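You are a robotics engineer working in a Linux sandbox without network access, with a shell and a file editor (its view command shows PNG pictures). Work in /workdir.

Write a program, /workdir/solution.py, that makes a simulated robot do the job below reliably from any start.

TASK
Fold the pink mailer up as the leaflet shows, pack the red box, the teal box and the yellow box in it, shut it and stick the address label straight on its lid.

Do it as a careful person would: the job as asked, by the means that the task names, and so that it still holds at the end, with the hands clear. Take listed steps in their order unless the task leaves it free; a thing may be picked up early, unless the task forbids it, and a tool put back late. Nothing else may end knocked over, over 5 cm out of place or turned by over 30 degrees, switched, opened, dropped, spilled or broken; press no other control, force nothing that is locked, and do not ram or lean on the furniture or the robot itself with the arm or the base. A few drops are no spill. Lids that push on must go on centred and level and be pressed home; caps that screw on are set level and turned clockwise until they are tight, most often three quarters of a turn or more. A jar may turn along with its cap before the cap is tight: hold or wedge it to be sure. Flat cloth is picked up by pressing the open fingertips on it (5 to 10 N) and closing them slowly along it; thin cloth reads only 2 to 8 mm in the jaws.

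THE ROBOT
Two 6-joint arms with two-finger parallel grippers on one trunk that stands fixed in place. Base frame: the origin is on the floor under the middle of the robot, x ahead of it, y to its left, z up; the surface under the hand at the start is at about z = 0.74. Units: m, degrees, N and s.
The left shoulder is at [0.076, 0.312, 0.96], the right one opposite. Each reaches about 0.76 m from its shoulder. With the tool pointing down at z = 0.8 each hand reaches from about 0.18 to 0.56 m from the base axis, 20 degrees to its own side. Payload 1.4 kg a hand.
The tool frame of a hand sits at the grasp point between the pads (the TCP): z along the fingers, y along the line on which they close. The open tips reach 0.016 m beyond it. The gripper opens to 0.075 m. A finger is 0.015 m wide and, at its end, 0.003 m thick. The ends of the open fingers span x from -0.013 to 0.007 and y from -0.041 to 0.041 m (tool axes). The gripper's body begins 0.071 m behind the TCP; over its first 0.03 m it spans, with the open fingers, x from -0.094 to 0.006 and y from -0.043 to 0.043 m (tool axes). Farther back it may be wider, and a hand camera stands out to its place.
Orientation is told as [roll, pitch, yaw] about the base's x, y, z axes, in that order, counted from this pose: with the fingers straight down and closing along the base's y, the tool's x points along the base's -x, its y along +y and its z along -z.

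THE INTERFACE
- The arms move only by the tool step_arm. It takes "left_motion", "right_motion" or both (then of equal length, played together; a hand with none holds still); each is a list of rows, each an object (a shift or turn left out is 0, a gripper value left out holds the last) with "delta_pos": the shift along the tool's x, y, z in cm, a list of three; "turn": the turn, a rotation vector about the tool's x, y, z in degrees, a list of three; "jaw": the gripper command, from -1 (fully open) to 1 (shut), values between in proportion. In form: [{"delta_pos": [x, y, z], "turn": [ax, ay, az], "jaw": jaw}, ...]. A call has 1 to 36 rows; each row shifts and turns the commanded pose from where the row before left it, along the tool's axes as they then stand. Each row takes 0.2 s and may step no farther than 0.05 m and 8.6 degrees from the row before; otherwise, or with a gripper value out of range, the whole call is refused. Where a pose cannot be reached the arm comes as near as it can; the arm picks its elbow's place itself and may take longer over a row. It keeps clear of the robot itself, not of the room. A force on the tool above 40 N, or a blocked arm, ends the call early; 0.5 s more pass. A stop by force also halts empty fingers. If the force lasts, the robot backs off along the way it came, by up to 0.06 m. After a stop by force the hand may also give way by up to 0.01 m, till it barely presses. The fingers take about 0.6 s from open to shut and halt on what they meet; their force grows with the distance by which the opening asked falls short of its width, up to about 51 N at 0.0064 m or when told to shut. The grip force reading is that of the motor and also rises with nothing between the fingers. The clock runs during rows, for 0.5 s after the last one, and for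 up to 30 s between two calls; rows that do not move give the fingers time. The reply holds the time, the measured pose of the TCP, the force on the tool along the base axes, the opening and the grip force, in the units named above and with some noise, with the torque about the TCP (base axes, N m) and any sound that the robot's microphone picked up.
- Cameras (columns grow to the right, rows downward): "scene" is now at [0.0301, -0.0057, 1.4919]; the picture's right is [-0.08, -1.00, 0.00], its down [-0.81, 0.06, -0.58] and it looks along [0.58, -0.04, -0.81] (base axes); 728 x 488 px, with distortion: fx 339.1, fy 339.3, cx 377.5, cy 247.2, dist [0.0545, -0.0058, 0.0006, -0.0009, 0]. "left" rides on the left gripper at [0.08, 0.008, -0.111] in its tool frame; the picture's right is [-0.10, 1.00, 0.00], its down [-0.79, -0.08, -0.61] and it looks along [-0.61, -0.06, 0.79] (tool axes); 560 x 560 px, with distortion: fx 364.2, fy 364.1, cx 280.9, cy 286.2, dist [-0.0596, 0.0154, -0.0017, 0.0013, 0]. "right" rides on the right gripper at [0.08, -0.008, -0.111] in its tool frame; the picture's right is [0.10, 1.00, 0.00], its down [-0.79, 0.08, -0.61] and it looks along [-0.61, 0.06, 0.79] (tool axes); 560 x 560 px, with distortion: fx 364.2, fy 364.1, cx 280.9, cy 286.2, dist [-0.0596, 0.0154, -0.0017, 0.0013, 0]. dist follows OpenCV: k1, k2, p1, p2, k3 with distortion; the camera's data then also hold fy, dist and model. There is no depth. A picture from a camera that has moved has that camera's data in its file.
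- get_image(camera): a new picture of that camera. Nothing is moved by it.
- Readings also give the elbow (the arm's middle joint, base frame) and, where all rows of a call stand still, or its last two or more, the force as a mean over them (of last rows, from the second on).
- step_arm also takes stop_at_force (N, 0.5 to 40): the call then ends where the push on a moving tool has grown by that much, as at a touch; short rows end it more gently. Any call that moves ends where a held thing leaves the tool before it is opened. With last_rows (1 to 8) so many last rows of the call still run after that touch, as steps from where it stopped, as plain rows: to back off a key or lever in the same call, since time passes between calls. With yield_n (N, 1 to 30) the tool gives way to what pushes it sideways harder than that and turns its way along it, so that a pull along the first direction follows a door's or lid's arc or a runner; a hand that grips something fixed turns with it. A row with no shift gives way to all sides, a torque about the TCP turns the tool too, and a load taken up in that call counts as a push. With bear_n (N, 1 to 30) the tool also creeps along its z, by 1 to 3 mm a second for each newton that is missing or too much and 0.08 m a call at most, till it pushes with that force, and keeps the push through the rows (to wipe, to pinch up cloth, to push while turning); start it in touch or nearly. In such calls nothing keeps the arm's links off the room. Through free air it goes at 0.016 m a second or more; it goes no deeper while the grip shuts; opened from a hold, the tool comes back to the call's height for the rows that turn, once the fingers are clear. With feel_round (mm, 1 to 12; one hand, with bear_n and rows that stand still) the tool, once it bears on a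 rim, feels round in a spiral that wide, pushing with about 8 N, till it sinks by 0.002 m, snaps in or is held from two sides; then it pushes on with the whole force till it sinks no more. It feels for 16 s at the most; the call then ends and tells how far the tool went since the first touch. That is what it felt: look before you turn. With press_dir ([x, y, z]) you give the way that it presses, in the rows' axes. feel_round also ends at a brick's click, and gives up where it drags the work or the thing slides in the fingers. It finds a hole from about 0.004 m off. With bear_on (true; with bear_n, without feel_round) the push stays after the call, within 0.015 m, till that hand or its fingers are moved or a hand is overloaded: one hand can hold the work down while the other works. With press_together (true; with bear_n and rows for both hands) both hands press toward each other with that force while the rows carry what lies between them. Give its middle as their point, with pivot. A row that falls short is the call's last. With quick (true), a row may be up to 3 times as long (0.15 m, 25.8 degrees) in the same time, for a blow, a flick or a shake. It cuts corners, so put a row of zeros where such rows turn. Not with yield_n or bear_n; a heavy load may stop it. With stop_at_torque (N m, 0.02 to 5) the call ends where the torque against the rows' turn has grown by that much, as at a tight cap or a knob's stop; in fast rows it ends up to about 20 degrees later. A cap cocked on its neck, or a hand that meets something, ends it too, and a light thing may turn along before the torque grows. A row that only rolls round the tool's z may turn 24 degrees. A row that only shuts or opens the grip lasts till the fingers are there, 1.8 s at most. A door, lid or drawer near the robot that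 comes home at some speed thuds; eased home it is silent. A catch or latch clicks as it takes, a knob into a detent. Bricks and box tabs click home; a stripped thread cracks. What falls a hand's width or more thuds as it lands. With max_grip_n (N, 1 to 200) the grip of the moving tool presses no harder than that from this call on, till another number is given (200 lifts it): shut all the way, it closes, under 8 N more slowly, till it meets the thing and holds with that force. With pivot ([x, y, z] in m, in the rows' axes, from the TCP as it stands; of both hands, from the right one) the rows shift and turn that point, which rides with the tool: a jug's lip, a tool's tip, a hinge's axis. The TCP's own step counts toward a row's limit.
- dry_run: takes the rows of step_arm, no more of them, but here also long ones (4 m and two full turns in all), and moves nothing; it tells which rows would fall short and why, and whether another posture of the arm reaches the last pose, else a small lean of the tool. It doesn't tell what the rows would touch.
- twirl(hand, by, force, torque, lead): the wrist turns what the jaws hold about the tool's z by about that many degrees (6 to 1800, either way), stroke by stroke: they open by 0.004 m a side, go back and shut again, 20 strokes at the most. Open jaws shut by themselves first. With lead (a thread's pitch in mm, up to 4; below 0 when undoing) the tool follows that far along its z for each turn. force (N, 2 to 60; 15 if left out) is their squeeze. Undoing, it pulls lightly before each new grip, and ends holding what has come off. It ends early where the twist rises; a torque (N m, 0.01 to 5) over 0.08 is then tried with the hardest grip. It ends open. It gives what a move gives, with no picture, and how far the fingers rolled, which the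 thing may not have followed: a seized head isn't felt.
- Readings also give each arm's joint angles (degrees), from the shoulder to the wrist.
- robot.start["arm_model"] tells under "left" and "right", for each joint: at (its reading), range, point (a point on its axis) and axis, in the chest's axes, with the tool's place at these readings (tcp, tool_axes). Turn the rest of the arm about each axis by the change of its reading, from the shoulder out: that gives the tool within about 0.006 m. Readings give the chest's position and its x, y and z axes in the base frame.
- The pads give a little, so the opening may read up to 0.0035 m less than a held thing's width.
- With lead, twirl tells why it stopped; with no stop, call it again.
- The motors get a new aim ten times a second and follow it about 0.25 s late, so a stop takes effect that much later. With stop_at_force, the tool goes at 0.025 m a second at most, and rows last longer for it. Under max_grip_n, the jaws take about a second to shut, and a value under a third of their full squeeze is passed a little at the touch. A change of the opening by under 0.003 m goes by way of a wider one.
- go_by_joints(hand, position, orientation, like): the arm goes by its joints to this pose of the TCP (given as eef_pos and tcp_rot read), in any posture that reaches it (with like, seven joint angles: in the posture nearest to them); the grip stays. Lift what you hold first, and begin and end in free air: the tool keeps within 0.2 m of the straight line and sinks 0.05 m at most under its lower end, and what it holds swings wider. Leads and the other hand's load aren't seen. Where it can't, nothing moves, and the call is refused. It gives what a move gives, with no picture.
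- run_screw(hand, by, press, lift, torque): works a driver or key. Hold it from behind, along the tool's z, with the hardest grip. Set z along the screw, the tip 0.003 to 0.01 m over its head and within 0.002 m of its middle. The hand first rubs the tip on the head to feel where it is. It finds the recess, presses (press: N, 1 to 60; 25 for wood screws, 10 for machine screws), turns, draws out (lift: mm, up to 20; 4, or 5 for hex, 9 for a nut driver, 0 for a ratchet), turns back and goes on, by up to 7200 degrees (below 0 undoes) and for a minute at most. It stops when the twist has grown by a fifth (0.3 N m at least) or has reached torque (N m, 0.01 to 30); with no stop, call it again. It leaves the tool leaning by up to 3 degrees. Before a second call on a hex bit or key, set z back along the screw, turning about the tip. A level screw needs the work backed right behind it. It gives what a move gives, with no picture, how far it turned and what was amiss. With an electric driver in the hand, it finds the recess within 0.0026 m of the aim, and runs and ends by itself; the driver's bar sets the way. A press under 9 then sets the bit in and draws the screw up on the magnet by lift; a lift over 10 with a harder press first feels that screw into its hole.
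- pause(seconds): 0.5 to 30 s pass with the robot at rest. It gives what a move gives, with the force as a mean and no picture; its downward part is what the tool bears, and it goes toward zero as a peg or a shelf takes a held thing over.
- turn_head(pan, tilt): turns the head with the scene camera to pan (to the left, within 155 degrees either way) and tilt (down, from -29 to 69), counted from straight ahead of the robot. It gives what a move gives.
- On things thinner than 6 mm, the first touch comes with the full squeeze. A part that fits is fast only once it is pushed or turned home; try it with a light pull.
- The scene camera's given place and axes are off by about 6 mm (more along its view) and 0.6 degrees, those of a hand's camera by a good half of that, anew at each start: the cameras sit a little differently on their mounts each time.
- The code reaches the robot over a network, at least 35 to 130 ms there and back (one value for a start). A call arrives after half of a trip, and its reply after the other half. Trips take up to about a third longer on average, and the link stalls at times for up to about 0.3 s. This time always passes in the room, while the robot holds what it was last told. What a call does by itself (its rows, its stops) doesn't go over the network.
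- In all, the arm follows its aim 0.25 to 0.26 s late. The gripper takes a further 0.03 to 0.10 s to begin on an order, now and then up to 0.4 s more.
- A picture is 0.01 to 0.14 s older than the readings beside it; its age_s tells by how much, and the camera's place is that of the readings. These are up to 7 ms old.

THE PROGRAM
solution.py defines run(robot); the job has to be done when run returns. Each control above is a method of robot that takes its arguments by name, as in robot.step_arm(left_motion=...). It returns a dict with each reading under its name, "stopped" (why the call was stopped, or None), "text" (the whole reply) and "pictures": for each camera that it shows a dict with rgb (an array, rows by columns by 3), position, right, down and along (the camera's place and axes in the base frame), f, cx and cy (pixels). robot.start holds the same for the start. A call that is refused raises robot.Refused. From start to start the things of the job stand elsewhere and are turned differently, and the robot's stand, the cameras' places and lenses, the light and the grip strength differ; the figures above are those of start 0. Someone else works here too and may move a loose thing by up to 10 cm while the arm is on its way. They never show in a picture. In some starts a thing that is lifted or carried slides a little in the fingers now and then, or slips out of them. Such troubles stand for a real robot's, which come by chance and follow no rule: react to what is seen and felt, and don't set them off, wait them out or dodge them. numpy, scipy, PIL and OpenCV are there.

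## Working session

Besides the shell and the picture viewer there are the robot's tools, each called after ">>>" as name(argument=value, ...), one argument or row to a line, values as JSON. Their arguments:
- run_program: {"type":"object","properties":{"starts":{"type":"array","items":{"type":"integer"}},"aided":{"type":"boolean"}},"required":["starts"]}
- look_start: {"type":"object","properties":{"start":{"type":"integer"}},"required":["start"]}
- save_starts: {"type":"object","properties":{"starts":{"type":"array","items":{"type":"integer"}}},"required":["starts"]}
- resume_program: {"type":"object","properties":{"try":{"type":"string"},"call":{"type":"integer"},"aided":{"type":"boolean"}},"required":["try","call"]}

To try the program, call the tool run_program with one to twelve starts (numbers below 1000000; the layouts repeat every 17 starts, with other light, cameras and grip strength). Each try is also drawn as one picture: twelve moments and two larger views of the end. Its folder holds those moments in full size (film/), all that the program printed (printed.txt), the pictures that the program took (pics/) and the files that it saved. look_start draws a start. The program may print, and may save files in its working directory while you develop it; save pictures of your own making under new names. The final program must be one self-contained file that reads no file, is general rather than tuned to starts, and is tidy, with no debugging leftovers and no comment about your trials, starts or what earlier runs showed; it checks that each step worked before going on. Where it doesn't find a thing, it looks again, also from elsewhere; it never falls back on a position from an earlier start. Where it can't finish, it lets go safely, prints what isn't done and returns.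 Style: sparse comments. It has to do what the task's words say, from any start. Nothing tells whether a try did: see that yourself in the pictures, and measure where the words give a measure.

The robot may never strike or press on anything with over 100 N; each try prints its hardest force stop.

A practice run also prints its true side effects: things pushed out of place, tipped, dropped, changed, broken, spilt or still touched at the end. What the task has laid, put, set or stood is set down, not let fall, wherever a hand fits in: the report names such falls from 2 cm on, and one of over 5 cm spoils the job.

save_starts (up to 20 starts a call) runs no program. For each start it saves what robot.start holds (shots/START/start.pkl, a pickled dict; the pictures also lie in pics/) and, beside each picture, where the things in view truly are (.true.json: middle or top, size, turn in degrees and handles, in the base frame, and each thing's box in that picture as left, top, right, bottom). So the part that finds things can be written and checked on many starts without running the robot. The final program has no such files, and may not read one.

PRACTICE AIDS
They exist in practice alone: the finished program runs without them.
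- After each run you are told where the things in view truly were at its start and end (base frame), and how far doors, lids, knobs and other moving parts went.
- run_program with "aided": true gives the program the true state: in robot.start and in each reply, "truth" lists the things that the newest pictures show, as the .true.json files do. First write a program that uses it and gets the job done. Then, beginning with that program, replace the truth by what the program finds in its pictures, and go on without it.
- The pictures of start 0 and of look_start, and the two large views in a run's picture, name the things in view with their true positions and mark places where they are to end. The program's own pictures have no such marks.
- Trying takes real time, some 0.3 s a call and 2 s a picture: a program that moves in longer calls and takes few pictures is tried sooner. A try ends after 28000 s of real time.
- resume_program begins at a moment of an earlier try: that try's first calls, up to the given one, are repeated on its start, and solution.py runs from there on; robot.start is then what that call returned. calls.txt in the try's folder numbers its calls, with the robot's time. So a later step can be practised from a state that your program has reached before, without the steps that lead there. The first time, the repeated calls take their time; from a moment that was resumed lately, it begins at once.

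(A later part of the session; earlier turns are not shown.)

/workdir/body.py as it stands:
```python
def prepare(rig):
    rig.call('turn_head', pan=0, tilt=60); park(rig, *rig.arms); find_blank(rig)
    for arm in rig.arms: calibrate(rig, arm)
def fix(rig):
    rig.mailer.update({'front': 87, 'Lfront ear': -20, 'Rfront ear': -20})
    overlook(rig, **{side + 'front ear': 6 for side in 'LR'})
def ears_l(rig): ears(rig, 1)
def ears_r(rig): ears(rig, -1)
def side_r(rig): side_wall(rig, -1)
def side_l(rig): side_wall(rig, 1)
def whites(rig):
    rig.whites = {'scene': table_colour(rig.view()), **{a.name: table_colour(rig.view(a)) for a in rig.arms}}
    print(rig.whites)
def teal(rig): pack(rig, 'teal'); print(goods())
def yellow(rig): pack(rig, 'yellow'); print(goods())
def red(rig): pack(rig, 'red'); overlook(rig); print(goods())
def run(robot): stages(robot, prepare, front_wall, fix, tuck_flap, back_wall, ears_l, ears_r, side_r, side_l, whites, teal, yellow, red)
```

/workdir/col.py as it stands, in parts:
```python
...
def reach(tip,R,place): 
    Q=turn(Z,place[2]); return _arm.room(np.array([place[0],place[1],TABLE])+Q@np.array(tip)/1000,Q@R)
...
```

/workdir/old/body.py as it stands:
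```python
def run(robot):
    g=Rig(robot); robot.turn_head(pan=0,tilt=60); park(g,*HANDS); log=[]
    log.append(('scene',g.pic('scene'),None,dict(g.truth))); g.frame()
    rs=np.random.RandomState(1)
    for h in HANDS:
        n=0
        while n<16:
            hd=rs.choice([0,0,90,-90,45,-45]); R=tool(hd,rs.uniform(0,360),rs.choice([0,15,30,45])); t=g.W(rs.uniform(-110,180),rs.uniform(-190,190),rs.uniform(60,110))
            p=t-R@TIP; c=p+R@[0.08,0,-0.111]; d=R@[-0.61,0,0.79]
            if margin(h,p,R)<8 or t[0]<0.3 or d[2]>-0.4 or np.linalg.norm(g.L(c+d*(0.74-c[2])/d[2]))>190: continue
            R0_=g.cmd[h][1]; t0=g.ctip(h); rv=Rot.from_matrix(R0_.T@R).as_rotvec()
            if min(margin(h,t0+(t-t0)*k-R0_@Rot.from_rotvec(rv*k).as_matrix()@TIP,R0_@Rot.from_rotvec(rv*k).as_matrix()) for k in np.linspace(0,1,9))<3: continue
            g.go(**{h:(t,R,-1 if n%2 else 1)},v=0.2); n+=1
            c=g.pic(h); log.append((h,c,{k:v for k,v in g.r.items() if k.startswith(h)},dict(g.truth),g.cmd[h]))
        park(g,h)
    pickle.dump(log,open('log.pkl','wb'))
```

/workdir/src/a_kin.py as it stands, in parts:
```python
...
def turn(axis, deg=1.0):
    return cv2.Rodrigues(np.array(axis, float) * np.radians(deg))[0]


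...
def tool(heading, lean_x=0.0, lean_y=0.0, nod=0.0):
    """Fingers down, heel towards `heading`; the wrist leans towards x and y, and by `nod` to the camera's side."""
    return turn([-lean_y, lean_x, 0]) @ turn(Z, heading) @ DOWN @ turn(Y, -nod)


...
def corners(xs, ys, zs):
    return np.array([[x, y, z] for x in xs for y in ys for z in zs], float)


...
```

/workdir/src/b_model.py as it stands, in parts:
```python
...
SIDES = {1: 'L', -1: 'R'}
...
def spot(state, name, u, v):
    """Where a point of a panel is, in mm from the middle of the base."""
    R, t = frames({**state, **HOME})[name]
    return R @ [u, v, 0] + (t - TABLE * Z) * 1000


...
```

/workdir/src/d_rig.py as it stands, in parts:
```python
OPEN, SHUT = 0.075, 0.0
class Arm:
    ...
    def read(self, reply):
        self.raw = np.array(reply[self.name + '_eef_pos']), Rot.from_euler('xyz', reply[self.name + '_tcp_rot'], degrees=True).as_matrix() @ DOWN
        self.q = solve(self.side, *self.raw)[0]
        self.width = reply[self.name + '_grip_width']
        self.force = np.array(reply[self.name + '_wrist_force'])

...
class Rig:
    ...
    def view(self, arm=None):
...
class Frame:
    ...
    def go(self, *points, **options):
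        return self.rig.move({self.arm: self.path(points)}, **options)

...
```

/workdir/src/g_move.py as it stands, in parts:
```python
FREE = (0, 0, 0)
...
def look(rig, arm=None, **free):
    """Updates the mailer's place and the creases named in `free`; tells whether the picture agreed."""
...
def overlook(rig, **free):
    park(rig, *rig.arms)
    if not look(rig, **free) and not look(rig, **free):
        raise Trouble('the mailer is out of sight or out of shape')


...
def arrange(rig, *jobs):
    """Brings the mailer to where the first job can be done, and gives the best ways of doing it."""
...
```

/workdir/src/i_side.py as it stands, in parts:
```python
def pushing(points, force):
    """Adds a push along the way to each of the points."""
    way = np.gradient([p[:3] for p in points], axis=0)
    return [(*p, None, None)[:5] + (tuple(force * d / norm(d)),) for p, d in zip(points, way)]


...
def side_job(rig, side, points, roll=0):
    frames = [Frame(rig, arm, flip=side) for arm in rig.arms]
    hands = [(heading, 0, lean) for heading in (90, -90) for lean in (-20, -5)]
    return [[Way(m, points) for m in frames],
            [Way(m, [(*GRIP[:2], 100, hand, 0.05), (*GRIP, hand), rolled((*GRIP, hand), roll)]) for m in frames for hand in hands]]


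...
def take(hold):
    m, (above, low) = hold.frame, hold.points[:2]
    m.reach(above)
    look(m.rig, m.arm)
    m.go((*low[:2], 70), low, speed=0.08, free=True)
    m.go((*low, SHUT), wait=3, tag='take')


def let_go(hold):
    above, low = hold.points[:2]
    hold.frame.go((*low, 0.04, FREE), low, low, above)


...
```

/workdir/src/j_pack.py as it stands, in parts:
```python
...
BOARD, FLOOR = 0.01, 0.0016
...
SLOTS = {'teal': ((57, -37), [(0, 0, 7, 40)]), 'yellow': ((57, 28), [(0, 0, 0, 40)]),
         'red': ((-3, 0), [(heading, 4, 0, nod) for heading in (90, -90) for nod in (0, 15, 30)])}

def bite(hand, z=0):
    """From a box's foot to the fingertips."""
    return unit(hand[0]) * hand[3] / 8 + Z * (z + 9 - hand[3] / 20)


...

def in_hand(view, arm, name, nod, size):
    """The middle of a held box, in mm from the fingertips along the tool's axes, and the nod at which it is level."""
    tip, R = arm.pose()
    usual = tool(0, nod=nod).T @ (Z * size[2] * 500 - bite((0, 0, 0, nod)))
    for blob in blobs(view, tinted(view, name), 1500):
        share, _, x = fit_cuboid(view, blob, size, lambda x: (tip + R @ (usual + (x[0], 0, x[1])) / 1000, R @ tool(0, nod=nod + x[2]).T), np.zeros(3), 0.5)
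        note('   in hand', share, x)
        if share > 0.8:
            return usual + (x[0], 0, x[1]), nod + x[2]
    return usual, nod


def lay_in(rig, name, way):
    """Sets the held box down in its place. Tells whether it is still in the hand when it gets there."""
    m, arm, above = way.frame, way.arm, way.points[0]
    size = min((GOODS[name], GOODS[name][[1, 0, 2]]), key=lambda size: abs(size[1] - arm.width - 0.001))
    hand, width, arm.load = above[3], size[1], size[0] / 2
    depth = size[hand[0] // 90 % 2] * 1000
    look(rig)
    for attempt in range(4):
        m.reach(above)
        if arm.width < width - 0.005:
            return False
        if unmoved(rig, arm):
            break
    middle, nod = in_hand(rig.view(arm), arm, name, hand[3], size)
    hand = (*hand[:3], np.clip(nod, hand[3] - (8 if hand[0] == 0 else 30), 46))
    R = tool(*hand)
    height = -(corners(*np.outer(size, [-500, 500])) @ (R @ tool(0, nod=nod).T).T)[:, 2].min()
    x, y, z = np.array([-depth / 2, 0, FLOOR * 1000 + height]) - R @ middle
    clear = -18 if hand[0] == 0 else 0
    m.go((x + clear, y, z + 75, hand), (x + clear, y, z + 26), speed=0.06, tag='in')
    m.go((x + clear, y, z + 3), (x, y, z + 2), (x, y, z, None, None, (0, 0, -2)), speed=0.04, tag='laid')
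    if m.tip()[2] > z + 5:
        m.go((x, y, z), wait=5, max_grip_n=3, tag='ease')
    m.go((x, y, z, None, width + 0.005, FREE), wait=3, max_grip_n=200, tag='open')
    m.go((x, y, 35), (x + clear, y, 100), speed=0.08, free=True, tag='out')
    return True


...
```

View /workdir/runs/068_start11/film.png

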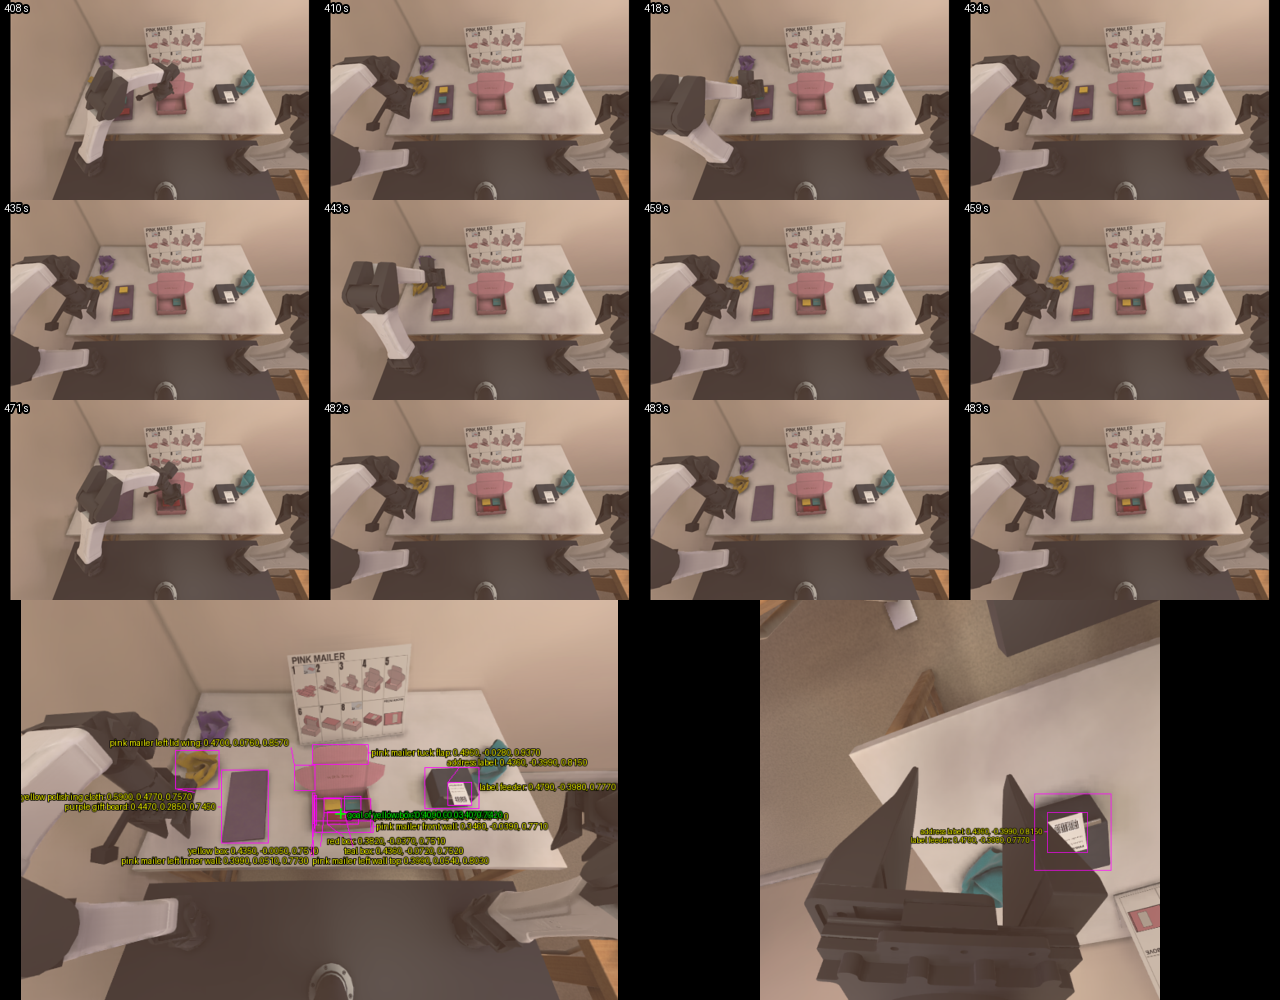

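```bash
cd /workdir && head -40 runs/068_start11/printed.txt; ls runs/068_start11/ runs/068_start11/film; cat show.py tv.py
```

```text
resumed after side_l
{'scene': array([5.3, 5.2, 5.1], dtype=float32), 'left': array([5.3, 5.2, 5.1], dtype=float32), 'right': array([5.2, 5.1, 5. ], dtype=float32)}
== whites: call 252 t 410.2 view 55 M406,-37,2 FW89 LIW90 LOW90 LWT89
   ways (np.int64(0), np.int64(0)) 61.67
box teal [445.7 284.7 6.1] 10 41.67 50 (0, 0, 0, 40)
   seen [-2.6 1.3 -0.2] 0.01
down     l c [55 318 17] d [0 0 1] w 74.3 F [1 0 1] | M406,-37,2 BW86 FW89 LIW90 LOW90 LWT89 LID-8
grip     l c [55 318 17] d [0 0 0] w 48.1 F [0 1 2] | M406,-37,2 BW86 FW89 LIW90 LOW90 LWT89 LID-8
lifted   l c [56 318 76] d [0 0 0] w 48.1 F [0 0 -2] | M406,-37,2 BW86 FW89 LIW90 LOW90 LWT89 LID-8
   look 58 [0 -0.2 0.1] B86 LID-9 F-1 501 0.87
   look 59 [-2 -4 0.1] B86 LID-9 F-0 68 0.93
   in hand 0.02 [1.5 2.2 9.9]
in       l c [19 -37 38] d [-1 -1 3] w 48.1 F [0 0 1] | M406,-37,2 BW86 FW89 LIW90 LOW90 LWT89 LID-8 RIW88 ROW90 RWT92
laid     l c [37 -37 12] d [-4 2 0] w 48.1 F [0 0 3] | M406,-37,2 BW86 FW89 LBE90 LIW90 LOW90 LID-8 RIW88 ROW90 RWT92
open     l c [37 -37 12] d [-3 0 1] w 55.1 F [-1 1 0] | M406,-38,2 BW86 FW89 LBE90 LIW90 LOW90 LID-8 RIW88 ROW90 RWT92
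out      l c [21 -37 103] d [0 0 0] w 55.1 F [1 -1 0] | M406,-38,2 BW86 FW89 LIW90 LWT89 LID-8 RIW88 ROW90 RWT92
   look 61 [1.7 3.5 0.2] B86 LID-9 F-0 510 0.87
   packed 275
t[27 -39 12]179/0 y[137 325 19]-177/0 r[-32 317 19]-177/0 a[17 -362 75]0/0
== teal: call 270 t 433.7 view 62 M406,-38,2 FW89 LBE90 LIW90 LOW90 LWT89
   ways (np.int64(0), np.int64(0)) 61.72
box yellow [530.5 292.4 94.4] 10 61.72 55 (0, 0, 0, 40)
   seen [-1.9 1.6 1] 0.01
down     l c [143 323 17] d [1 1 2] w 73.1 F [0 0 2] | M406,-38,2 BW86 LIW90 LOW90 LWT89 LID-8
grip     l c [143 323 17] d [1 0 1] w 54.2 F [0 0 1] | M406,-38,2 BW86 LIW90 LOW90 LWT89 LID-8
lifted   l c [143 324 75] d [0 0 0] w 54.2 F [1 0 -1] | M406,-38,2 BW86 LIW90 LOW90 LWT89 LID-8
   look 65 [0.1 -0.3 0] B87 LID-10 F-0 506 0.87
   look 66 [-0.7 -1.9 -0.5] B86 LID-10 F-0 72 0.97
   in hand 0.97 [0.3 2.6 1.5]
in       l c [20 28 37] d [-4 -1 1] w 54.2 F [0 -1 0] | M406,-38,2 BW86 FW89 LIW90 LOW90 LWT89 LID-8 RBE90 RIW88 ROW90 RWT92
laid     l c [38 28 11] d [-6 1 -1] w 54.2 F [-2 2 6] | M406,-38,2 BW86 FW89 LIW90 LOW90 LWT89 LID-8 RBE90 RIW88 ROW90 RWT92
open     l c [38 28 11] d [-4 -1 0] w 60.1 F [-1 0 0] | M406,-37,2 BW86 FW89 LIW90 LOW90 LWT89 LID-8 RBE90 RIW88 ROW90 RWT92
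out      l c [19 28 100] d [0 0 0] w 60.1 F [1 -2 -1] | M406,-37,2 BW86 FW89 LIW90 LOW90 LWT89 LID-8 RIW88 RWT92
   look 68 [0.5 3 0.1] B87 LID-10 F-0 470 0.9
   packed 352
t[27 -39 12]178/0 y[26 27 11]179/0 r[-32 316 19]-177/0 a[17 -363 75]0/0
== yellow: call 288 t 458.2 view 69 M406,-37,2 FW89 LIW90 LOW90 LWT89
   ways (np.int64(5), np.int64(0)) 45.25
box red [360.3 276.4 -84.3] 10 27.53 40 (-90, 0, 0, 30)
   seen [0.2 5.5 180.4] 0.01
runs/068_start11/:
calls.txt
film
film.png
pics
printed.txt
solution.py
state.pkl
v053.pkl
v054.pkl
v055.pkl
v056.pkl
v057.pkl
v058.pkl
v059.pkl
v060.pkl
v061.pkl
v062.pkl
v063.pkl
v064.pkl
v065.pkl
v066.pkl
v067.pkl
v068.pkl
v069.pkl
v070.pkl
v071.pkl
v072.pkl
v073.pkl
v074.pkl
v075.pkl
v076.pkl
v077.pkl
v078.pkl

runs/068_start11/film:
00_408s.png
01_410s.png
02_418s.png
03_434s.png
04_435s.png
05_443s.png
06_459s.png
07_459s.png
08_471s.png
09_482s.png
10_483s.png
11_483s.png
exec(open('/workdir/tv.py').read())
# show.py run cols scale n...   (scene views are cropped about the mailer); n with 'o' draws the model
a=sys.argv; ims=[]
for n in a[4:]:
    v=load(a[1],int(n.rstrip('ot'))); im=draw(v,tstate(v) if n[-1]=='t' else v.state) if n[-1] in 'ot' else v.rgb[:,:,::-1].copy()
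    if v.cam=='scene':
        c=v.project(np.array([v.state['x'],v.state['y'],0.8])).astype(int); x=int(np.clip(c[0]-140,0,448)); y=int(np.clip(c[1]-160,0,208)); im=cv2.resize(im[y:y+280,x:x+280],(560,560),interpolation=cv2.INTER_CUBIC)
    cv2.putText(im,n+' '+v.cam,(4,22),0,0.8,(0,255,255),2); ims.append(im)
sheet(ims,int(a[2]),float(a[3]))
import pickle,glob,sys,os,json,time
for f in sorted(glob.glob('/workdir/src/*.py')):
    exec(compile(open(f).read(),f,'exec'))
np.set_printoptions(precision=4,suppress=True,linewidth=200)
def draw(v,S,fit=None,sc=1):
    im=cv2.resize(v.rgb[:,:,::-1].copy(),None,fx=sc,fy=sc,interpolation=cv2.INTER_CUBIC); e=None if fit is None else fit.e
    cs,_=cv2.findContours(cv2.resize(v.hidden,None,fx=sc,fy=sc),cv2.RETR_LIST,cv2.CHAIN_APPROX_NONE); cv2.drawContours(im,cs,-1,(0,200,200),1)
    for p in v.project(rim(S)[0],e): cv2.circle(im,tuple(np.clip((p+.5)*sc,-9999,9999).astype(int).tolist()),1,(255,80,0),-1)
    if fit is not None and fit.count:
        for p,r in zip(fit.edges[1],fit.edges[3]): cv2.circle(im,tuple(((p+.5)*sc).astype(int).tolist()),1,(0,255,0) if abs(r)<2 else (0,0,255),-1)
    return im
def sheet(ims,cols,sc=1,path='/workdir/tmp/a.png'):
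    ims=[cv2.resize(i,None,fx=sc,fy=sc,interpolation=cv2.INTER_AREA) for i in ims]; H=max(i.shape[0] for i in ims); W=max(i.shape[1] for i in ims)
    ims=[cv2.copyMakeBorder(i,0,H-i.shape[0],0,W-i.shape[1],cv2.BORDER_CONSTANT) for i in ims]
    while len(ims)%cols: ims.append(np.zeros_like(ims[0]))
    cv2.imwrite(path,np.vstack([np.hstack(ims[k:k+cols]) for k in range(0,len(ims),cols)]))
def load(run,n):
    d=pickle.load(open(glob.glob(f'/workdir/runs/{run}*/v{n:03d}.pkl')[0],'rb')); v=View.__new__(View); v.__dict__.update(d)
    v.rgb=cv2.imdecode(d['rgb'],1); v.hidden=cv2.imdecode(d['hidden'],0); v.log=np.log(cv2.GaussianBlur(v.rgb.astype(np.float32),(0,0),0.7)+3); v.red=v.log[...,0]-v.log[...,1]; return v
TN={'front':'front wall','back':'back wall','lid':'lid','flap':'tuck flap'}
for n,w in (('L','left '),('R','right ')): TN.update({n+'front ear':w+'front ear',n+'back ear':w+'back ear',n+'outer':w+'outer wall',n+'top':w+'wall top',n+'inner':w+'inner wall',n+'wing':w+'lid wing'})
def tstate(v): return {**v.state,**{k:v.truth[t]['now'] for k,t in TN.items() if t in v.truth}}
def shot(s):
    st=pickle.load(open(f'/workdir/shots/{s}/start.pkl','rb')); v=View(st['pictures']['scene']); arms=Arm('left',st),Arm('right',st); v.hide(arms[0].parts()+arms[1].parts())
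    T={t['name']:t for t in (lambda j: j if isinstance(j,list) else j.get('things',j))(json.load(open(glob.glob(f'/workdir/shots/{s}/pics/*scene.true.json')[0])))}
    return v,T
```

```bash
cd /workdir && python3 - <<'E'
import re
p='src/j_pack.py'; s=open(p).read()
s=s.replace("[(heading, 4, 0, nod) for heading in (90, -90) for nod in (0, 15, 30)]","[(heading, 10, 0, nod) for heading in (90, -90) for nod in (0, 15, 30)]")
a=s.index("def in_hand"); b=s.index("def lay_in"); s=s[:a]+s[b:]
s=s.replace("""    middle, nod = in_hand(rig.view(arm), arm, name, hand[3], size)
    hand = (*hand[:3], np.clip(nod, hand[3] - (8 if hand[0] == 0 else 30), 46))
    R = tool(*hand)
    height = -(corners(*np.outer(size, [-500, 500])) @ (R @ tool(0, nod=nod).T).T)[:, 2].min()
    x, y, z = np.array([-depth / 2, 0, FLOOR * 1000 + height]) - R @ middle
""","""    tilt = tool(*hand) @ tool(0, nod=hand[3]).T
    height = -(corners(*np.outer(size, [-500, 500])) @ tilt.T)[:, 2].min()
    x, y, z = [-depth / 2, 0, FLOOR * 1000 + height] + tilt @ (bite((0, 0, 0, hand[3])) - Z * size[2] * 500)
""")
open(p,'w').write(s)
E
cat > src/k_shut.py <<'E'


def at_lid(state, v, r, n, opening):
    """A hand that straddles the open lid from the side, its front finger n mm before the lid."""
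    Q = turn(Y, 90 - state['back'] - state['lid'])
    return (*spot(state, 'lid', 118, 0) + Q @ [opening * 500 - n, v, r], Q @ tool(-90, 0, 55), opening)


WING = [(165, 75, -20, 0.03), (120, 60, -15, 0.03), (118, 60, 15, 0.05), (106, 60, 36, 0.06), (88, 60, 44, 0.052), (68, 60, 40, 0.043), (55, 60, 30, 0.033)]


def wing_job(rig, side):
    return side_job(rig, side, [at_lid(rig.mailer, *p) for p in WING])


def wing(rig, side):
    """Pushes a wing over and squeezes it flat on the lid, from where it springs back to a right angle."""
    work, hold = arrange(rig, wing_job(rig, side), wing_job(rig, -side))
    m, name, state = work.frame, SIDES[side] + 'wing', dict(rig.mailer)
    take(hold)
    m.reach(at_lid(state, *WING[0]))
    look(rig, m.arm)
    m.go(at_lid(state, *WING[1]), speed=0.08, free=True)
    for p in WING[2:]:
        m.go(at_lid(state, *p), speed=0.06, tag='wing')
    rig.view(m.arm)
    m.go(at_lid(state, 55, 60, 0, SHUT), speed=0.06, wait=3, tag='flat')
    m.go(at_lid(state, 55, 60, 30, 0.06), at_lid(state, 120, 65, 35, 0.07), speed=0.06, tag='off')
    rig.mailer[name] = 90
    let_go(hold)
    overlook(rig, lid=8, **{name: 10})
E
python3 - <<'E'
p='/workdir/body.py'; s=open(p).read()
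s=s.replace("def run(robot)","def wing_l(rig): wing(rig, 1)\ndef wing_r(rig): wing(rig, -1)\ndef run(robot)").replace("yellow, red)","yellow, red, wing_l, wing_r)")
open(p,'w').write(s)
E
./mk 068; cat plan.py col.py | head -80
```

```text
068_start11 {'prepare': 45, 'fix': 82, 'tuck_flap': 99, 'back_wall': 138, 'ears_l': 162, 'ears_r': 178, 'side_r': 214, 'whites': 246, 'teal': 265, 'yellow': 283, 'red': 302}
04:59:03
exec(open('/workdir/fake.py').read())
LEAF=[(.82,.28),(.72,.19),(.76,.23),(.74,.205),(.71,.19),(.79,.228),(.685,.19),(.68,.19),(.79,.28),(.67,.19),(.76,.225),(.755,.225),(.64,.19),(.69,.2),(.72,.2),(.74,.215),(.675,.19)]
LAY="0: .481,-.059,-25|.509,.276,90|.445,-.393,-78; 1: .379,-.101,-36|.404,.207,90|.387,-.503,-103; 2: .495,.086,-100|.458,.32,80|.432,-.351,-75; 3: .494,-.256,114|.433,.105,110|.422,-.557,-69; 4: .356,-.003,14|.463,.267,87|.398,-.38,-82; 5: .427,-.176,-20|.439,.16,90|.467,-.48,-98; 6: .328,-.182,-9|.57,.146,90|.383,-.497,-77; 7: .344,-.25,-21|.444,.123,90|.365,-.507,-122; 8: .443,-.156,28|.492,.183,100|.518,-.495,-97; 9: .345,-.153,-16|.318,.267,160|.392,-.471,-122; 10: .449,.056,38|.425,.351,72|.462,-.295,-72; 11: .423,.003,-33|.447,.285,95|.436,-.399,-88; 12: .298,-.154,15|.358,.154,78|.309,-.462,-119; 13: .332,-.24,37|.385,.148,100|.384,-.503,-126; 14: .376,-.178,2|.347,.261,13|.404,-.51,-96; 15: .394,-.113,-2|.595,.209,76|.43,-.518,-83; 16: .419,-.205,102|.487,.187,90|.387,-.444,-104"
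LAY=[[np.array(eval(p)) for p in l.split(':')[1].split('|')] for l in LAY.split(';')]
def layout(s):
    p,R=np.array([.23,.33,.976]),tool(0); rig=Rig(Fake([dict(name='left',sent=(p,R),width=0),dict(name='right',sent=(p*[1,-1,1],R),width=0)],False))
    m,b,f=LAY[s]; rig.mailer=dict(zip('xya',m))
    def box(c,a,h): q=(GRID[...,:2]-c)@turn(Z,a)[:2,:2]; return (abs(q)<h).all(-1)
    fc=f[:2]+unit(f[2]+90)[:2]*0.035; fm=np.any([box(fc+(fc-[.03,0])*k,f[2],[.06,.06]) for k in (0,.05,.11)],0)
    rig.table=Table(LEAF[s][1],[(.035,box(b[:2],b[2],[.065,.135])),(.08,fm),(.3,GRID[...,0]>LEAF[s][0])]); return rig
def tryjobs(rig,*jobs):
    here=place_of(rig.mailer); sc=margins(jobs[0],here[None]).max()
    if sc>9: return f'stay{sc:3.0f}'
    g=best_place(rig,jobs); sp=slide(rig,g)[1]; rig.mailer.update(zip('xya',g)); return f'({sc:.0f})>{g[0]*1000:.0f},{g[1]*1000:.0f},{g[2]:.0f} m{margins(jobs[0],g[None]).max():.0f} s{sp:.0f}'
def why(way,place):
    tips,Q=spread(way.tips,np.array([place],float)); R=Q[0]@way.axes; q,st=solve(way.arm.side,tips[0]-R@TIP,R)
    m=np.minimum(q-LOW,HIGH-q)
    print(way.arm.name,way.frame.flip,way.frame.at[:2],' '.join(f"{'s' if s+5<x.min() else x.argmin()}:{min(s+5,x.min()):.0f}" for x,s in zip(m,st)), 'tot',way.margin(np.array([place],float)).round())
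def amap(rig,job,amin=-180):
    P=corners(np.arange(0.29,0.5,0.015),np.arange(-0.32,0.13,0.02),np.arange(-180,180,10)); ok=standing(rig,P)>8; P=P[ok]; sc=margins(job,P).max((1,2))
    print(' | '.join(f"{a}: {sc[k].max():.0f}@{P[k][sc[k].argmax()][0]*1000:.0f},{P[k][sc[k].argmax()][1]*1000:.0f} n{(sc[k]>9).sum()}" for a in range(-180,180,10) for k in [P[:,2]==a] if k.any() and sc[k].max()>0))
exec(open('/workdir/plan.py').read())
from scipy.spatial import ConvexHull
from functools import lru_cache
def _grid(name):
    sh=np.array(PANELS[name][3],np.float32); lo,hi=sh.min(0),sh.max(0)
    g=[(u,v) for u in np.arange(lo[0],hi[0],8) for v in np.arange(lo[1],hi[1],8) if cv2.pointPolygonTest(sh,(float(u),float(v)),False)>0]
    e=[a+(b-a)*k for a,b in zip(sh,np.roll(sh,-1,0)) for k in np.arange(0,1,4/max(4,norm(b-a)))]
    return np.c_[np.array(g+e),np.zeros(len(g)+len(e))]/1000
GR={n:_grid(n) for n in NAMES}
def cloud(st,names=None):
    F=frames({**st,**HOME}); return {n:(GR[n]@F[n][0].T+F[n][1]-TABLE*Z)*1000 for n in names or NAMES}
@lru_cache(None)
def hulls(w): return [(np.unique(ConvexHull((P-TIP)*1000).equations.round(5),axis=0),(P-TIP)*1000) for P in hand_parts(w)]
PN=['tipA','tipB','midA','midB','rootA','rootB','body','motor','cam','strut']
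def dist(P,tip,R,w=0,each=False):
    L=(P-tip)@R; d=np.array([(L@E[:,:3].T+E[:,3]).max(1).min() for E,_ in hulls(w)]); return d if each else d.min()
def floor(tip,R,w=0): return min((V@R.T+tip)[:,2].min() for _,V in hulls(w)[2:])
def report(st,pt,w=0,lim=12,skip=('base',)):
    tip=np.array(pt[:3],float); R=tool(*pt[3]); out=[]
    for n,P in cloud(st).items():
        if n in skip or P[:,2].max()<3: continue
        d=dist(P,tip,R,w,True)
        if d.min()<lim: out.append(f'{n}:{PN[d.argmin()]}{d.min():.0f}')
    return f'floor{floor(tip,R,w):.0f} '+' '.join(out)
def onpanel(st,name,u,v,off):
    R,t=frames({**st,**HOME})[name]; return (R@np.array([u,v,off])/1000+t-TABLE*Z)*1000
_arm=layout(11).left
def reach(tip,R,place): 
    Q=turn(Z,place[2]); return _arm.room(np.array([place[0],place[1],TABLE])+Q@np.array(tip)/1000,Q@R)
@lru_cache(None)
def skin(w):
    out=[]
    for _,V in hulls(w):
        for s in ConvexHull(V).simplices:
            a,b,c=V[s]; n=int(max(norm(a-b),norm(a-c),norm(b-c))/14)+1
            out+=[a+(b-a)*i/n+(c-a)*j/n for i in range(n+1) for j in range(n+1-i)]
    return np.unique((np.array(out)/6).round(),axis=0)*6
def hand(tip,R,w=0): return skin(w)@R.T+tip
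```

>>> resume_program(
  try="068_start11",
  call=283,
  aided=true,
)

```text
start 11: the program ran to its end; ended at 554 s after 63 calls; force stops 0; side effects: none; picture: runs/069_start11/film.png
truly, at the start (base frame, m): pink mailer middle [0.423, 0.003, 0.741], turned -123.0 degrees; red box middle [0.363, 0.278, 0.759], turned 95.0 degrees; pink mailer inside top [0.426, 0.001, 0.742], turned -123.0 degrees; teal box middle [0.447, 0.285, 0.76], turned 95.0 degrees; yellow box middle [0.532, 0.292, 0.759], turned 95.0 degrees; address label middle [0.436, -0.399, 0.815], turned -88.0 degrees; pink mailer right front ear middle [0.289, -0.045, 0.741], turned to -0.0 degrees (shut 90.0, open 0.0); pink mailer right wall top middle [0.337, -0.127, 0.741], turned to 0.0 degrees (shut 90.0, open 0.0); pink mailer right outer wall middle [0.356, -0.099, 0.741], turned to -0.0 degrees (shut 90.0, open 0.0); pink mailer right inner wall middle [0.319, -0.154, 0.741], turned to 0.0 degrees (shut 90.0, open 0.0); pink mailer front wall middle [0.351, 0.051, 0.741], turned to 0.0 degrees (shut 90.0, open 0.0); pink mailer right back ear middle [0.432, -0.139, 0.741], turned to 0.0 degrees (shut 90.0, open 0.0); pink mailer back wall middle [0.496, -0.045, 0.741], turned to -0.0 degrees (shut 90.0, open 0.0); pink mailer left front ear middle [0.414, 0.144, 0.741], turned to -0.0 degrees (shut 90.0, open 0.0); pink mailer right lid wing middle [0.51, -0.181, 0.741], turned to 0.0 degrees (shut 90.0, open 0.0); pink mailer left outer wall middle [0.49, 0.105, 0.741], turned to -0.0 degrees (shut 90.0, open 0.0)
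truly, at the end (base frame, m): pink mailer middle [0.295, 0.008, 0.741], turned -84.0 degrees; red box middle [0.268, 0.007, 0.751], turned 96.0 degrees; pink mailer inside top [0.299, 0.008, 0.742], turned -84.0 degrees; teal box middle [0.325, -0.03, 0.752], turned 96.0 degrees; yellow box middle [0.324, 0.036, 0.751], turned 96.0 degrees; address label middle [0.436, -0.399, 0.815], turned -88.0 degrees; pink mailer left lid wing middle [0.337, 0.118, 0.859], turned to 6.2 degrees (shut 90.0, open 0.0); pink mailer left wall top middle [0.286, 0.096, 0.803], turned to 89.1 degrees (shut 90.0, open 0.0); purple gift board middle [0.447, 0.285, 0.745], turned 95.0 degrees; pink mailer left outer wall middle [0.286, 0.099, 0.772], turned to 89.6 degrees (shut 90.0, open 0.0); pink mailer left inner wall middle [0.287, 0.093, 0.773], turned to 90.2 degrees (shut 90.0, open 0.0); pink mailer tuck flap middle [0.35, 0.014, 0.941], turned to -0.4 degrees (shut 90.0, open 0.0); label feeder middle [0.479, -0.398, 0.777], turned -88.0 degrees; pink mailer lid middle [0.35, 0.014, 0.858], turned to -1.2 degrees (shut 90.0, open 0.0); pink mailer front wall middle [0.24, 0.002, 0.772], turned to 90.1 degrees (shut 90.0, open 0.0); pink mailer back wall middle [0.35, 0.014, 0.772], turned to 91.1 degrees (shut 90.0, open 0.0)
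truly, parts that move: pink mailer right front ear turns from 90 (shut) to 0 (open) degrees: -0 at the start, -0 to 89.5 on the way, 89.5 at the end; pink mailer right wall top turns from 90 (shut) to 0 (open) degrees: 0 at the start, 0 to 91.8 on the way, 91.7 at the end; pink mailer right outer wall turns from 90 (shut) to 0 (open) degrees: -0 at the start, -0 to 89.6 on the way, 89.6 at the end; pink mailer right inner wall turns from 90 (shut) to 0 (open) degrees: 0 at the start, 0 to 87.6 on the way, 87.6 at the end; pink mailer front wall turns from 90 (shut) to 0 (open) degrees: 0 at the start, 0 to 90.3 on the way, 90.1 at the end; pink mailer right back ear turns from 90 (shut) to 0 (open) degrees: 0 at the start, 0 to 89.5 on the way, 89.5 at the end; pink mailer back wall turns from 90 (shut) to 0 (open) degrees: -0 at the start, -0 to 91.1 on the way, 91.1 at the end; pink mailer left front ear turns from 90 (shut) to 0 (open) degrees: -0 at the start, -0 to 89.5 on the way, 89.5 at the end
B87 LID-12 F0 401 0.91
   ways (np.int64(0), np.int64(4)) 14.76
   look 80 [0.2 -2 -1] B88 LID-11 F1 106 0.66
take     r c [-58 -55 32] d [1 1 0] w 1.3 F [-1 -1 0] | M305,5,-1 BW86 FW89 LFE90 LID-10 RBE90 RFE90 RIW88 ROW90 RWT92
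   look 81 [-3.2 2.6 0.2] B86 LID-11 F-0 256 0.83
wing     l c [84 118 118] d [4 2 -2] w 50.2 F [3 1 0] | M305,5,0 BW86 FW89 LBE90 LLW9 LWT89 LID-2 RFE90 RIW88 ROW90 RWT92
wing     l c [69 106 122] d [7 4 -2] w 59.8 F [3 1 -1] | M305,4,0 BW86 FW90 LBE90 LLW19 LWT89 LID9 RFE90 RIW88 ROW90 RWT92
wing     l c [57 88 125] d [8 5 -2] w 51.7 F [3 2 0] | M305,4,0 FW90 LBE90 LLW13 LOW90 LWT89 LID14 RFE90 RIW88 ROW90 RWT92
wing     l c [57 68 125] d [6 3 0] w 42.5 F [3 1 1] | M304,3,0 FW90 LBE90 LLW6 LWT89 LID12 RFE90 RIW88 ROW90 RWT92
wing     l c [62 55 124] d [3 2 -1] w 32.6 F [1 1 -1] | M304,3,0 FW90 LBE90 LLW8 LWT89 LID7 RFE90 RIW88 ROW90 RWT92
flat     l c [75 55 121] d [0 0 -1] w 0 F [-1 0 0] | M304,4,0 FW90 LBE90 LLW6 LWT89 LID2 RFE90 RIW88 ROW90 RWT92
off      l c [76 120 126] d [1 -2 -1] w 70.4 F [-1 0 0] | M302,6,1 BW91 FW90 LBE90 LLW8 LWT89 LID4 RFE90 RIW88 ROW90 RWT92
   look 83 [-7.6 4.1 5.1] B88 LID6 F-1 LW50 358 0.88
== wing_l: call 333 t 523.9 view 83 M296,7,5 LBE90 LFE90 LIW90 LLW6 LOW90 LWT89 LID2
   ways (np.int64(1), np.int64(1)) 14
   look 84 [0.3 0.2 1.6] B88 LID6 F-1 85 0.59
take     l c [-58 55 32] d [0 0 -1] w 1.3 F [0 -1 1] | M295,7,6 BW91 FW90 LBE90 LFE90 LIW90 LLW6 LOW90 LWT89 LID2 RFE90
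   look 85 [-2.8 0.1 0.3] B90 LID3 F-2 303 0.92
wing     r c [64 -118 123] d [4 -2 0] w 50 F [2 -1 -2] | M295,8,6 BW91 FW90 LFE90 LIW90 LLW6 LOW90 LWT89 RBE90 RLW8 RWT92
wing     r c [48 -106 122] d [9 -6 0] w 59.8 F [2 -2 0] | M295,8,6 FW90 LFE90 LIW90 LOW90 LWT89 RBE90 RIW88 RLW24 ROW90 RWT92
wing     r c [36 -88 121] d [7 -6 -1] w 51.5 F [2 -2 0] | M295,8,6 FW90 LFE90 LIW90 LOW90 LWT89 LID13 RBE90 RLW69 ROW90 RWT92
wing     r c [35 -68 121] d [5 -7 -1] w 43.4 F [1 -1 0] | M295,8,6 FW90 LFE90 LIW90 LOW90 LWT89 LID7 RBE90 RIW88 RLW114 RWT92
wing     r c [40 -55 122] d [-2 -4 -6] w 32.6 F [-1 -1 0] | M295,8,6 FW90 LFE90 LIW90 LOW90 LWT89 RBE90 RLW131 RWT92
flat     r c [54 -55 123] d [-4 -3 -5] w 4.3 F [-2 -1 1] | M295,8,6 FW90 LFE90 LIW90 LOW90 LWT89 LID3 RBE90 RLW172 RWT92
off      r c [54 -120 128] d [1 0 -1] w 70.2 F [-1 1 0] | M295,8,6 BW91 FW90 LFE90 LIW90 LOW90 LWT89 RBE90 RLW91 ROW90 RWT92
   look 87 [1.9 1.1 -0.4] B91 LID-1 F-2 RW93 337 0.86
== wing_r: call 351 t 553.5 view 87 M295,8,6 FW90 LFE90 LIW90 LLW6 LOW90 LWT89
```

```bash
cd /workdir && cat > src/k_shut.py <<'E'


def at_lid(v, r, n, opening, slope=93):
    """A hand that straddles the open lid from the side, its front finger n mm before the lid."""
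    Q = turn(Y, 90 - slope)
    return (*[58, 0, 62] + Q @ [opening * 500 - n, v, r], Q @ tool(-90, 0, 55), opening)


WING = [(165, 75, -20, 0.03), (120, 60, -15, 0.03), (118, 60, 15, 0.05), (106, 60, 36, 0.06), (88, 60, 44, 0.052), (68, 60, 40, 0.043), (55, 60, 30, 0.033)]


def wing_job(rig, side):
    slope = min(93, rig.mailer['back'] + rig.mailer['lid'])
    return side_job(rig, side, [at_lid(*p, slope) for p in WING[:2]] + [at_lid(*p) for p in WING[2:]])


def wing(rig, side):
    """Pushes a wing over and squeezes it flat on the lid, from where it springs back to a right angle."""
    work, hold = arrange(rig, wing_job(rig, side), wing_job(rig, -side))
    m, name = work.frame, SIDES[side] + 'wing'
    take(hold)
    m.reach(work.points[0])
    look(rig, m.arm)
    m.go(work.points[1], speed=0.08, free=True)
    for p in pushing(work.points[2:], 0.7):
        m.go(p, speed=0.06, tag='wing')
    m.go((*at_lid(55, 60, 0, SHUT), FREE), speed=0.06, wait=3, tag='flat')
    m.go(at_lid(55, 60, 30, 0.06), at_lid(120, 65, 35, 0.07), at_lid(175, 80, 35, 0.07), speed=0.06, tag='off')
    rig.mailer.update({name: 50, 'lid': 92 - rig.mailer['back']})
    let_go(hold)
    overlook(rig, lid=8, **{name: 14})
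E
./mk 069
```

```text
069_start11 {'prepare': 45, 'fix': 82, 'tuck_flap': 99, 'back_wall': 138, 'ears_l': 162, 'ears_r': 178, 'side_r': 214, 'whites': 246, 'teal': 265, 'yellow': 283, 'red': 299, 'wing_l': 327, 'wing_r': 345}
05:04:58
```

>>> resume_program(
  try="069_start11",
  call=302,
  aided=true,
)

```text
start 11: the program ran to its end; ended at 555 s after 42 calls; force stops 0; side effects: none; picture: runs/070_start11/film.png
truly, at the start (base frame, m): pink mailer middle [0.423, 0.003, 0.741], turned -123.0 degrees; red box middle [0.363, 0.278, 0.759], turned 95.0 degrees; pink mailer inside top [0.426, 0.001, 0.742], turned -123.0 degrees; teal box middle [0.447, 0.285, 0.76], turned 95.0 degrees; yellow box middle [0.532, 0.292, 0.759], turned 95.0 degrees; address label middle [0.436, -0.399, 0.815], turned -88.0 degrees; pink mailer right front ear middle [0.289, -0.045, 0.741], turned to -0.0 degrees (shut 90.0, open 0.0); pink mailer right wall top middle [0.337, -0.127, 0.741], turned to 0.0 degrees (shut 90.0, open 0.0); pink mailer right outer wall middle [0.356, -0.099, 0.741], turned to -0.0 degrees (shut 90.0, open 0.0); pink mailer right inner wall middle [0.319, -0.154, 0.741], turned to 0.0 degrees (shut 90.0, open 0.0); pink mailer front wall middle [0.351, 0.051, 0.741], turned to 0.0 degrees (shut 90.0, open 0.0); pink mailer right back ear middle [0.432, -0.139, 0.741], turned to 0.0 degrees (shut 90.0, open 0.0); pink mailer back wall middle [0.496, -0.045, 0.741], turned to -0.0 degrees (shut 90.0, open 0.0); pink mailer left front ear middle [0.414, 0.144, 0.741], turned to -0.0 degrees (shut 90.0, open 0.0); pink mailer right lid wing middle [0.51, -0.181, 0.741], turned to 0.0 degrees (shut 90.0, open 0.0);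 pink mailer left outer wall middle [0.49, 0.105, 0.741], turned to -0.0 degrees (shut 90.0, open 0.0)
truly, at the end (base frame, m): pink mailer middle [0.311, -0.02, 0.741], turned -90.0 degrees; red box middle [0.286, -0.018, 0.751], turned 90.0 degrees; pink mailer inside top [0.315, -0.02, 0.742], turned -90.0 degrees; teal box middle [0.339, -0.061, 0.752], turned 89.0 degrees; yellow box middle [0.341, 0.007, 0.751], turned 89.0 degrees; address label middle [0.436, -0.399, 0.815], turned -88.0 degrees; purple gift board middle [0.447, 0.285, 0.745], turned 95.0 degrees; pink mailer left lid wing middle [0.345, 0.062, 0.86], turned to 91.7 degrees (shut 90.0, open 0.0); pink mailer left wall top middle [0.31, 0.069, 0.803], turned to 89.1 degrees (shut 90.0, open 0.0); pink mailer left front ear middle [0.279, 0.069, 0.77], turned to 89.5 degrees (shut 90.0, open 0.0); pink mailer left outer wall middle [0.31, 0.071, 0.772], turned to 89.6 degrees (shut 90.0, open 0.0); pink mailer left inner wall middle [0.31, 0.066, 0.773], turned to 90.2 degrees (shut 90.0, open 0.0); label feeder middle [0.479, -0.398, 0.777], turned -88.0 degrees; pink mailer tuck flap middle [0.371, -0.02, 0.941], turned to -0.4 degrees (shut 90.0, open 0.0); pink mailer lid middle [0.369, -0.02, 0.858], turned to -1.0 degrees (shut 90.0, open 0.0); pink mailer front wall middle [0.254, -0.02, 0.772], turned to 89.8 degrees (shut 90.0, open 0.0)
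truly, parts that move: pink mailer right front ear turns from 90 (shut) to 0 (open) degrees: -0 at the start, -0 to 89.5 on the way, 89.5 at the end; pink mailer right wall top turns from 90 (shut) to 0 (open) degrees: 0 at the start, 0 to 91.7 on the way, 91.7 at the end; pink mailer right outer wall turns from 90 (shut) to 0 (open) degrees: -0 at the start, -0 to 89.6 on the way, 89.6 at the end; pink mailer right inner wall turns from 90 (shut) to 0 (open) degrees: 0 at the start, 0 to 87.6 on the way, 87.6 at the end; pink mailer front wall turns from 90 (shut) to 0 (open) degrees: 0 at the start, 0 to 89.8 on the way, 89.8 at the end; pink mailer right back ear turns from 90 (shut) to 0 (open) degrees: 0 at the start, 0 to 89.5 on the way, 89.5 at the end; pink mailer back wall turns from 90 (shut) to 0 (open) degrees: -0 at the start, -0 to 89.5 on the way, 89.5 at the end; pink mailer left front ear turns from 90 (shut) to 0 (open) degrees: -0 at the start, -0 to 89.5 on the way, 89.5 at the end
ways (np.int64(0), np.int64(4)) 20.28
   look 80 [0.1 -2.2 -1] B88 LID-11 F0 109 0.69
take     r c [-58 -55 32] d [0 2 -1] w 1.4 F [-1 -1 0] | M309,-21,0 BW86 FW90 LFE90 LIW90 RBE90 RFE90 RIW88 ROW90 RWT92
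   look 81 [-2.2 -0.7 -0.4] B86 LID-10 F-0 292 0.92
wing     l c [65 118 122] d [5 1 1] w 49.9 F [2 1 -1] | M309,-20,0 BW87 FW90 LBE90 LLW11 LOW90 LWT89 RFE90 RIW88 ROW90 RWT92
wing     l c [49 106 122] d [7 4 1] w 59.8 F [3 3 0] | M309,-20,0 FW90 LBE90 LIW90 LLW37 LOW90 LWT89 RFE90 RIW88 ROW90 RWT92
wing     l c [37 88 121] d [8 4 1] w 51.5 F [3 1 0] | M309,-20,0 FW90 LBE90 LLW84 LOW90 LWT89 LID12 RFE90 RIW88 ROW90 RWT92
wing     l c [36 68 121] d [4 2 1] w 42.5 F [0 1 0] | M309,-21,0 FW90 LBE90 LLW120 LWT89 LID4 RFE90 RIW88 ROW90 RWT92
wing     l c [41 55 121] d [-1 1 1] w 32.8 F [-2 1 1] | M310,-21,-1 FW90 LBE90 LLW137 LWT89 RFE90 RIW88 ROW90 RWT92
flat     l c [55 55 122] d [-4 1 2] w 5.2 F [-2 3 0] | M310,-21,-1 FW90 LBE90 LLW172 LWT89 LID4 RFE90 RIW88 ROW90 RWT92
off      l c [54 175 142] d [2 0 1] w 69.8 F [-1 -1 0] | M310,-21,-1 BW89 FW90 LLW92 LWT89 LID-2 RFE90 RIW88 ROW90 RWT92
   look 82 [2.2 2.6 0.2] B88 LID0 F-1 LW89 416 0.91
== wing_l: call 332 t 524.8 view 82 M310,-21,-1 LBE90 LFE90 LIW90 LLW92 LOW90 LWT89 LID-2
   ways (np.int64(1), np.int64(0)) 26.46
   look 83 [1.2 2.4 1.6] B89 LID1 F-2 75 0.56
take     l c [-58 55 32] d [0 0 -1] w 1.3 F [-1 0 0] | M310,-20,0 BW89 FW90 LBE90 LFE90 LIW90 LLW92 LOW90 LWT89 RFE90
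   look 84 [-2.2 -1.2 -0.1] B89 LID-1 F-1 305 0.94
wing     r c [65 -118 122] d [3 -1 1] w 49.7 F [2 0 0] | M310,-20,0 BW89 FW90 LFE90 LIW90 LLW92 LOW90 LWT89 RBE90 RLW10 RWT92
wing     r c [49 -106 122] d [4 -3 0] w 59.6 F [3 -2 0] | M310,-20,0 FW90 LFE90 LIW90 LLW92 LOW90 LWT89 RBE90 RLW42 ROW90 RWT92
wing     r c [37 -88 121] d [5 -2 2] w 51.8 F [3 -2 0] | M310,-20,0 FW90 LFE90 LIW90 LLW92 LOW90 LWT89 LID12 RBE90 RLW83 RWT92
wing     r c [36 -68 121] d [3 -1 3] w 42.8 F [0 -1 1] | M310,-20,0 FW90 LFE90 LIW90 LOW90 LWT89 LID4 RBE90 RLW118 RWT92
wing     r c [41 -55 121] d [-1 0 -1] w 32.9 F [-2 -2 0] | M310,-20,0 FW90 LFE90 LIW90 LOW90 LWT89 RBE90 RLW135 RWT92
flat     r c [55 -55 122] d [-3 0 0] w 5 F [-1 -2 0] | M310,-20,0 FW90 LFE90 LIW90 LOW90 LWT89 LID3 RBE90 RLW172 RWT92
off      r c [54 -175 142] d [2 1 -2] w 70.4 F [-1 0 0] | M311,-20,0 BW90 FW90 LFE90 LIW90 LLW92 LOW90 LWT89 RLW91 RWT92
   look 85 [2 -0.3 -0.3] B89 LID-1 F-0 RW93 402 0.91
== wing_r: call 349 t 554.5 view 85 M311,-20,0 FW90 LFE90 LIW90 LLW92 LOW90 LWT89
```

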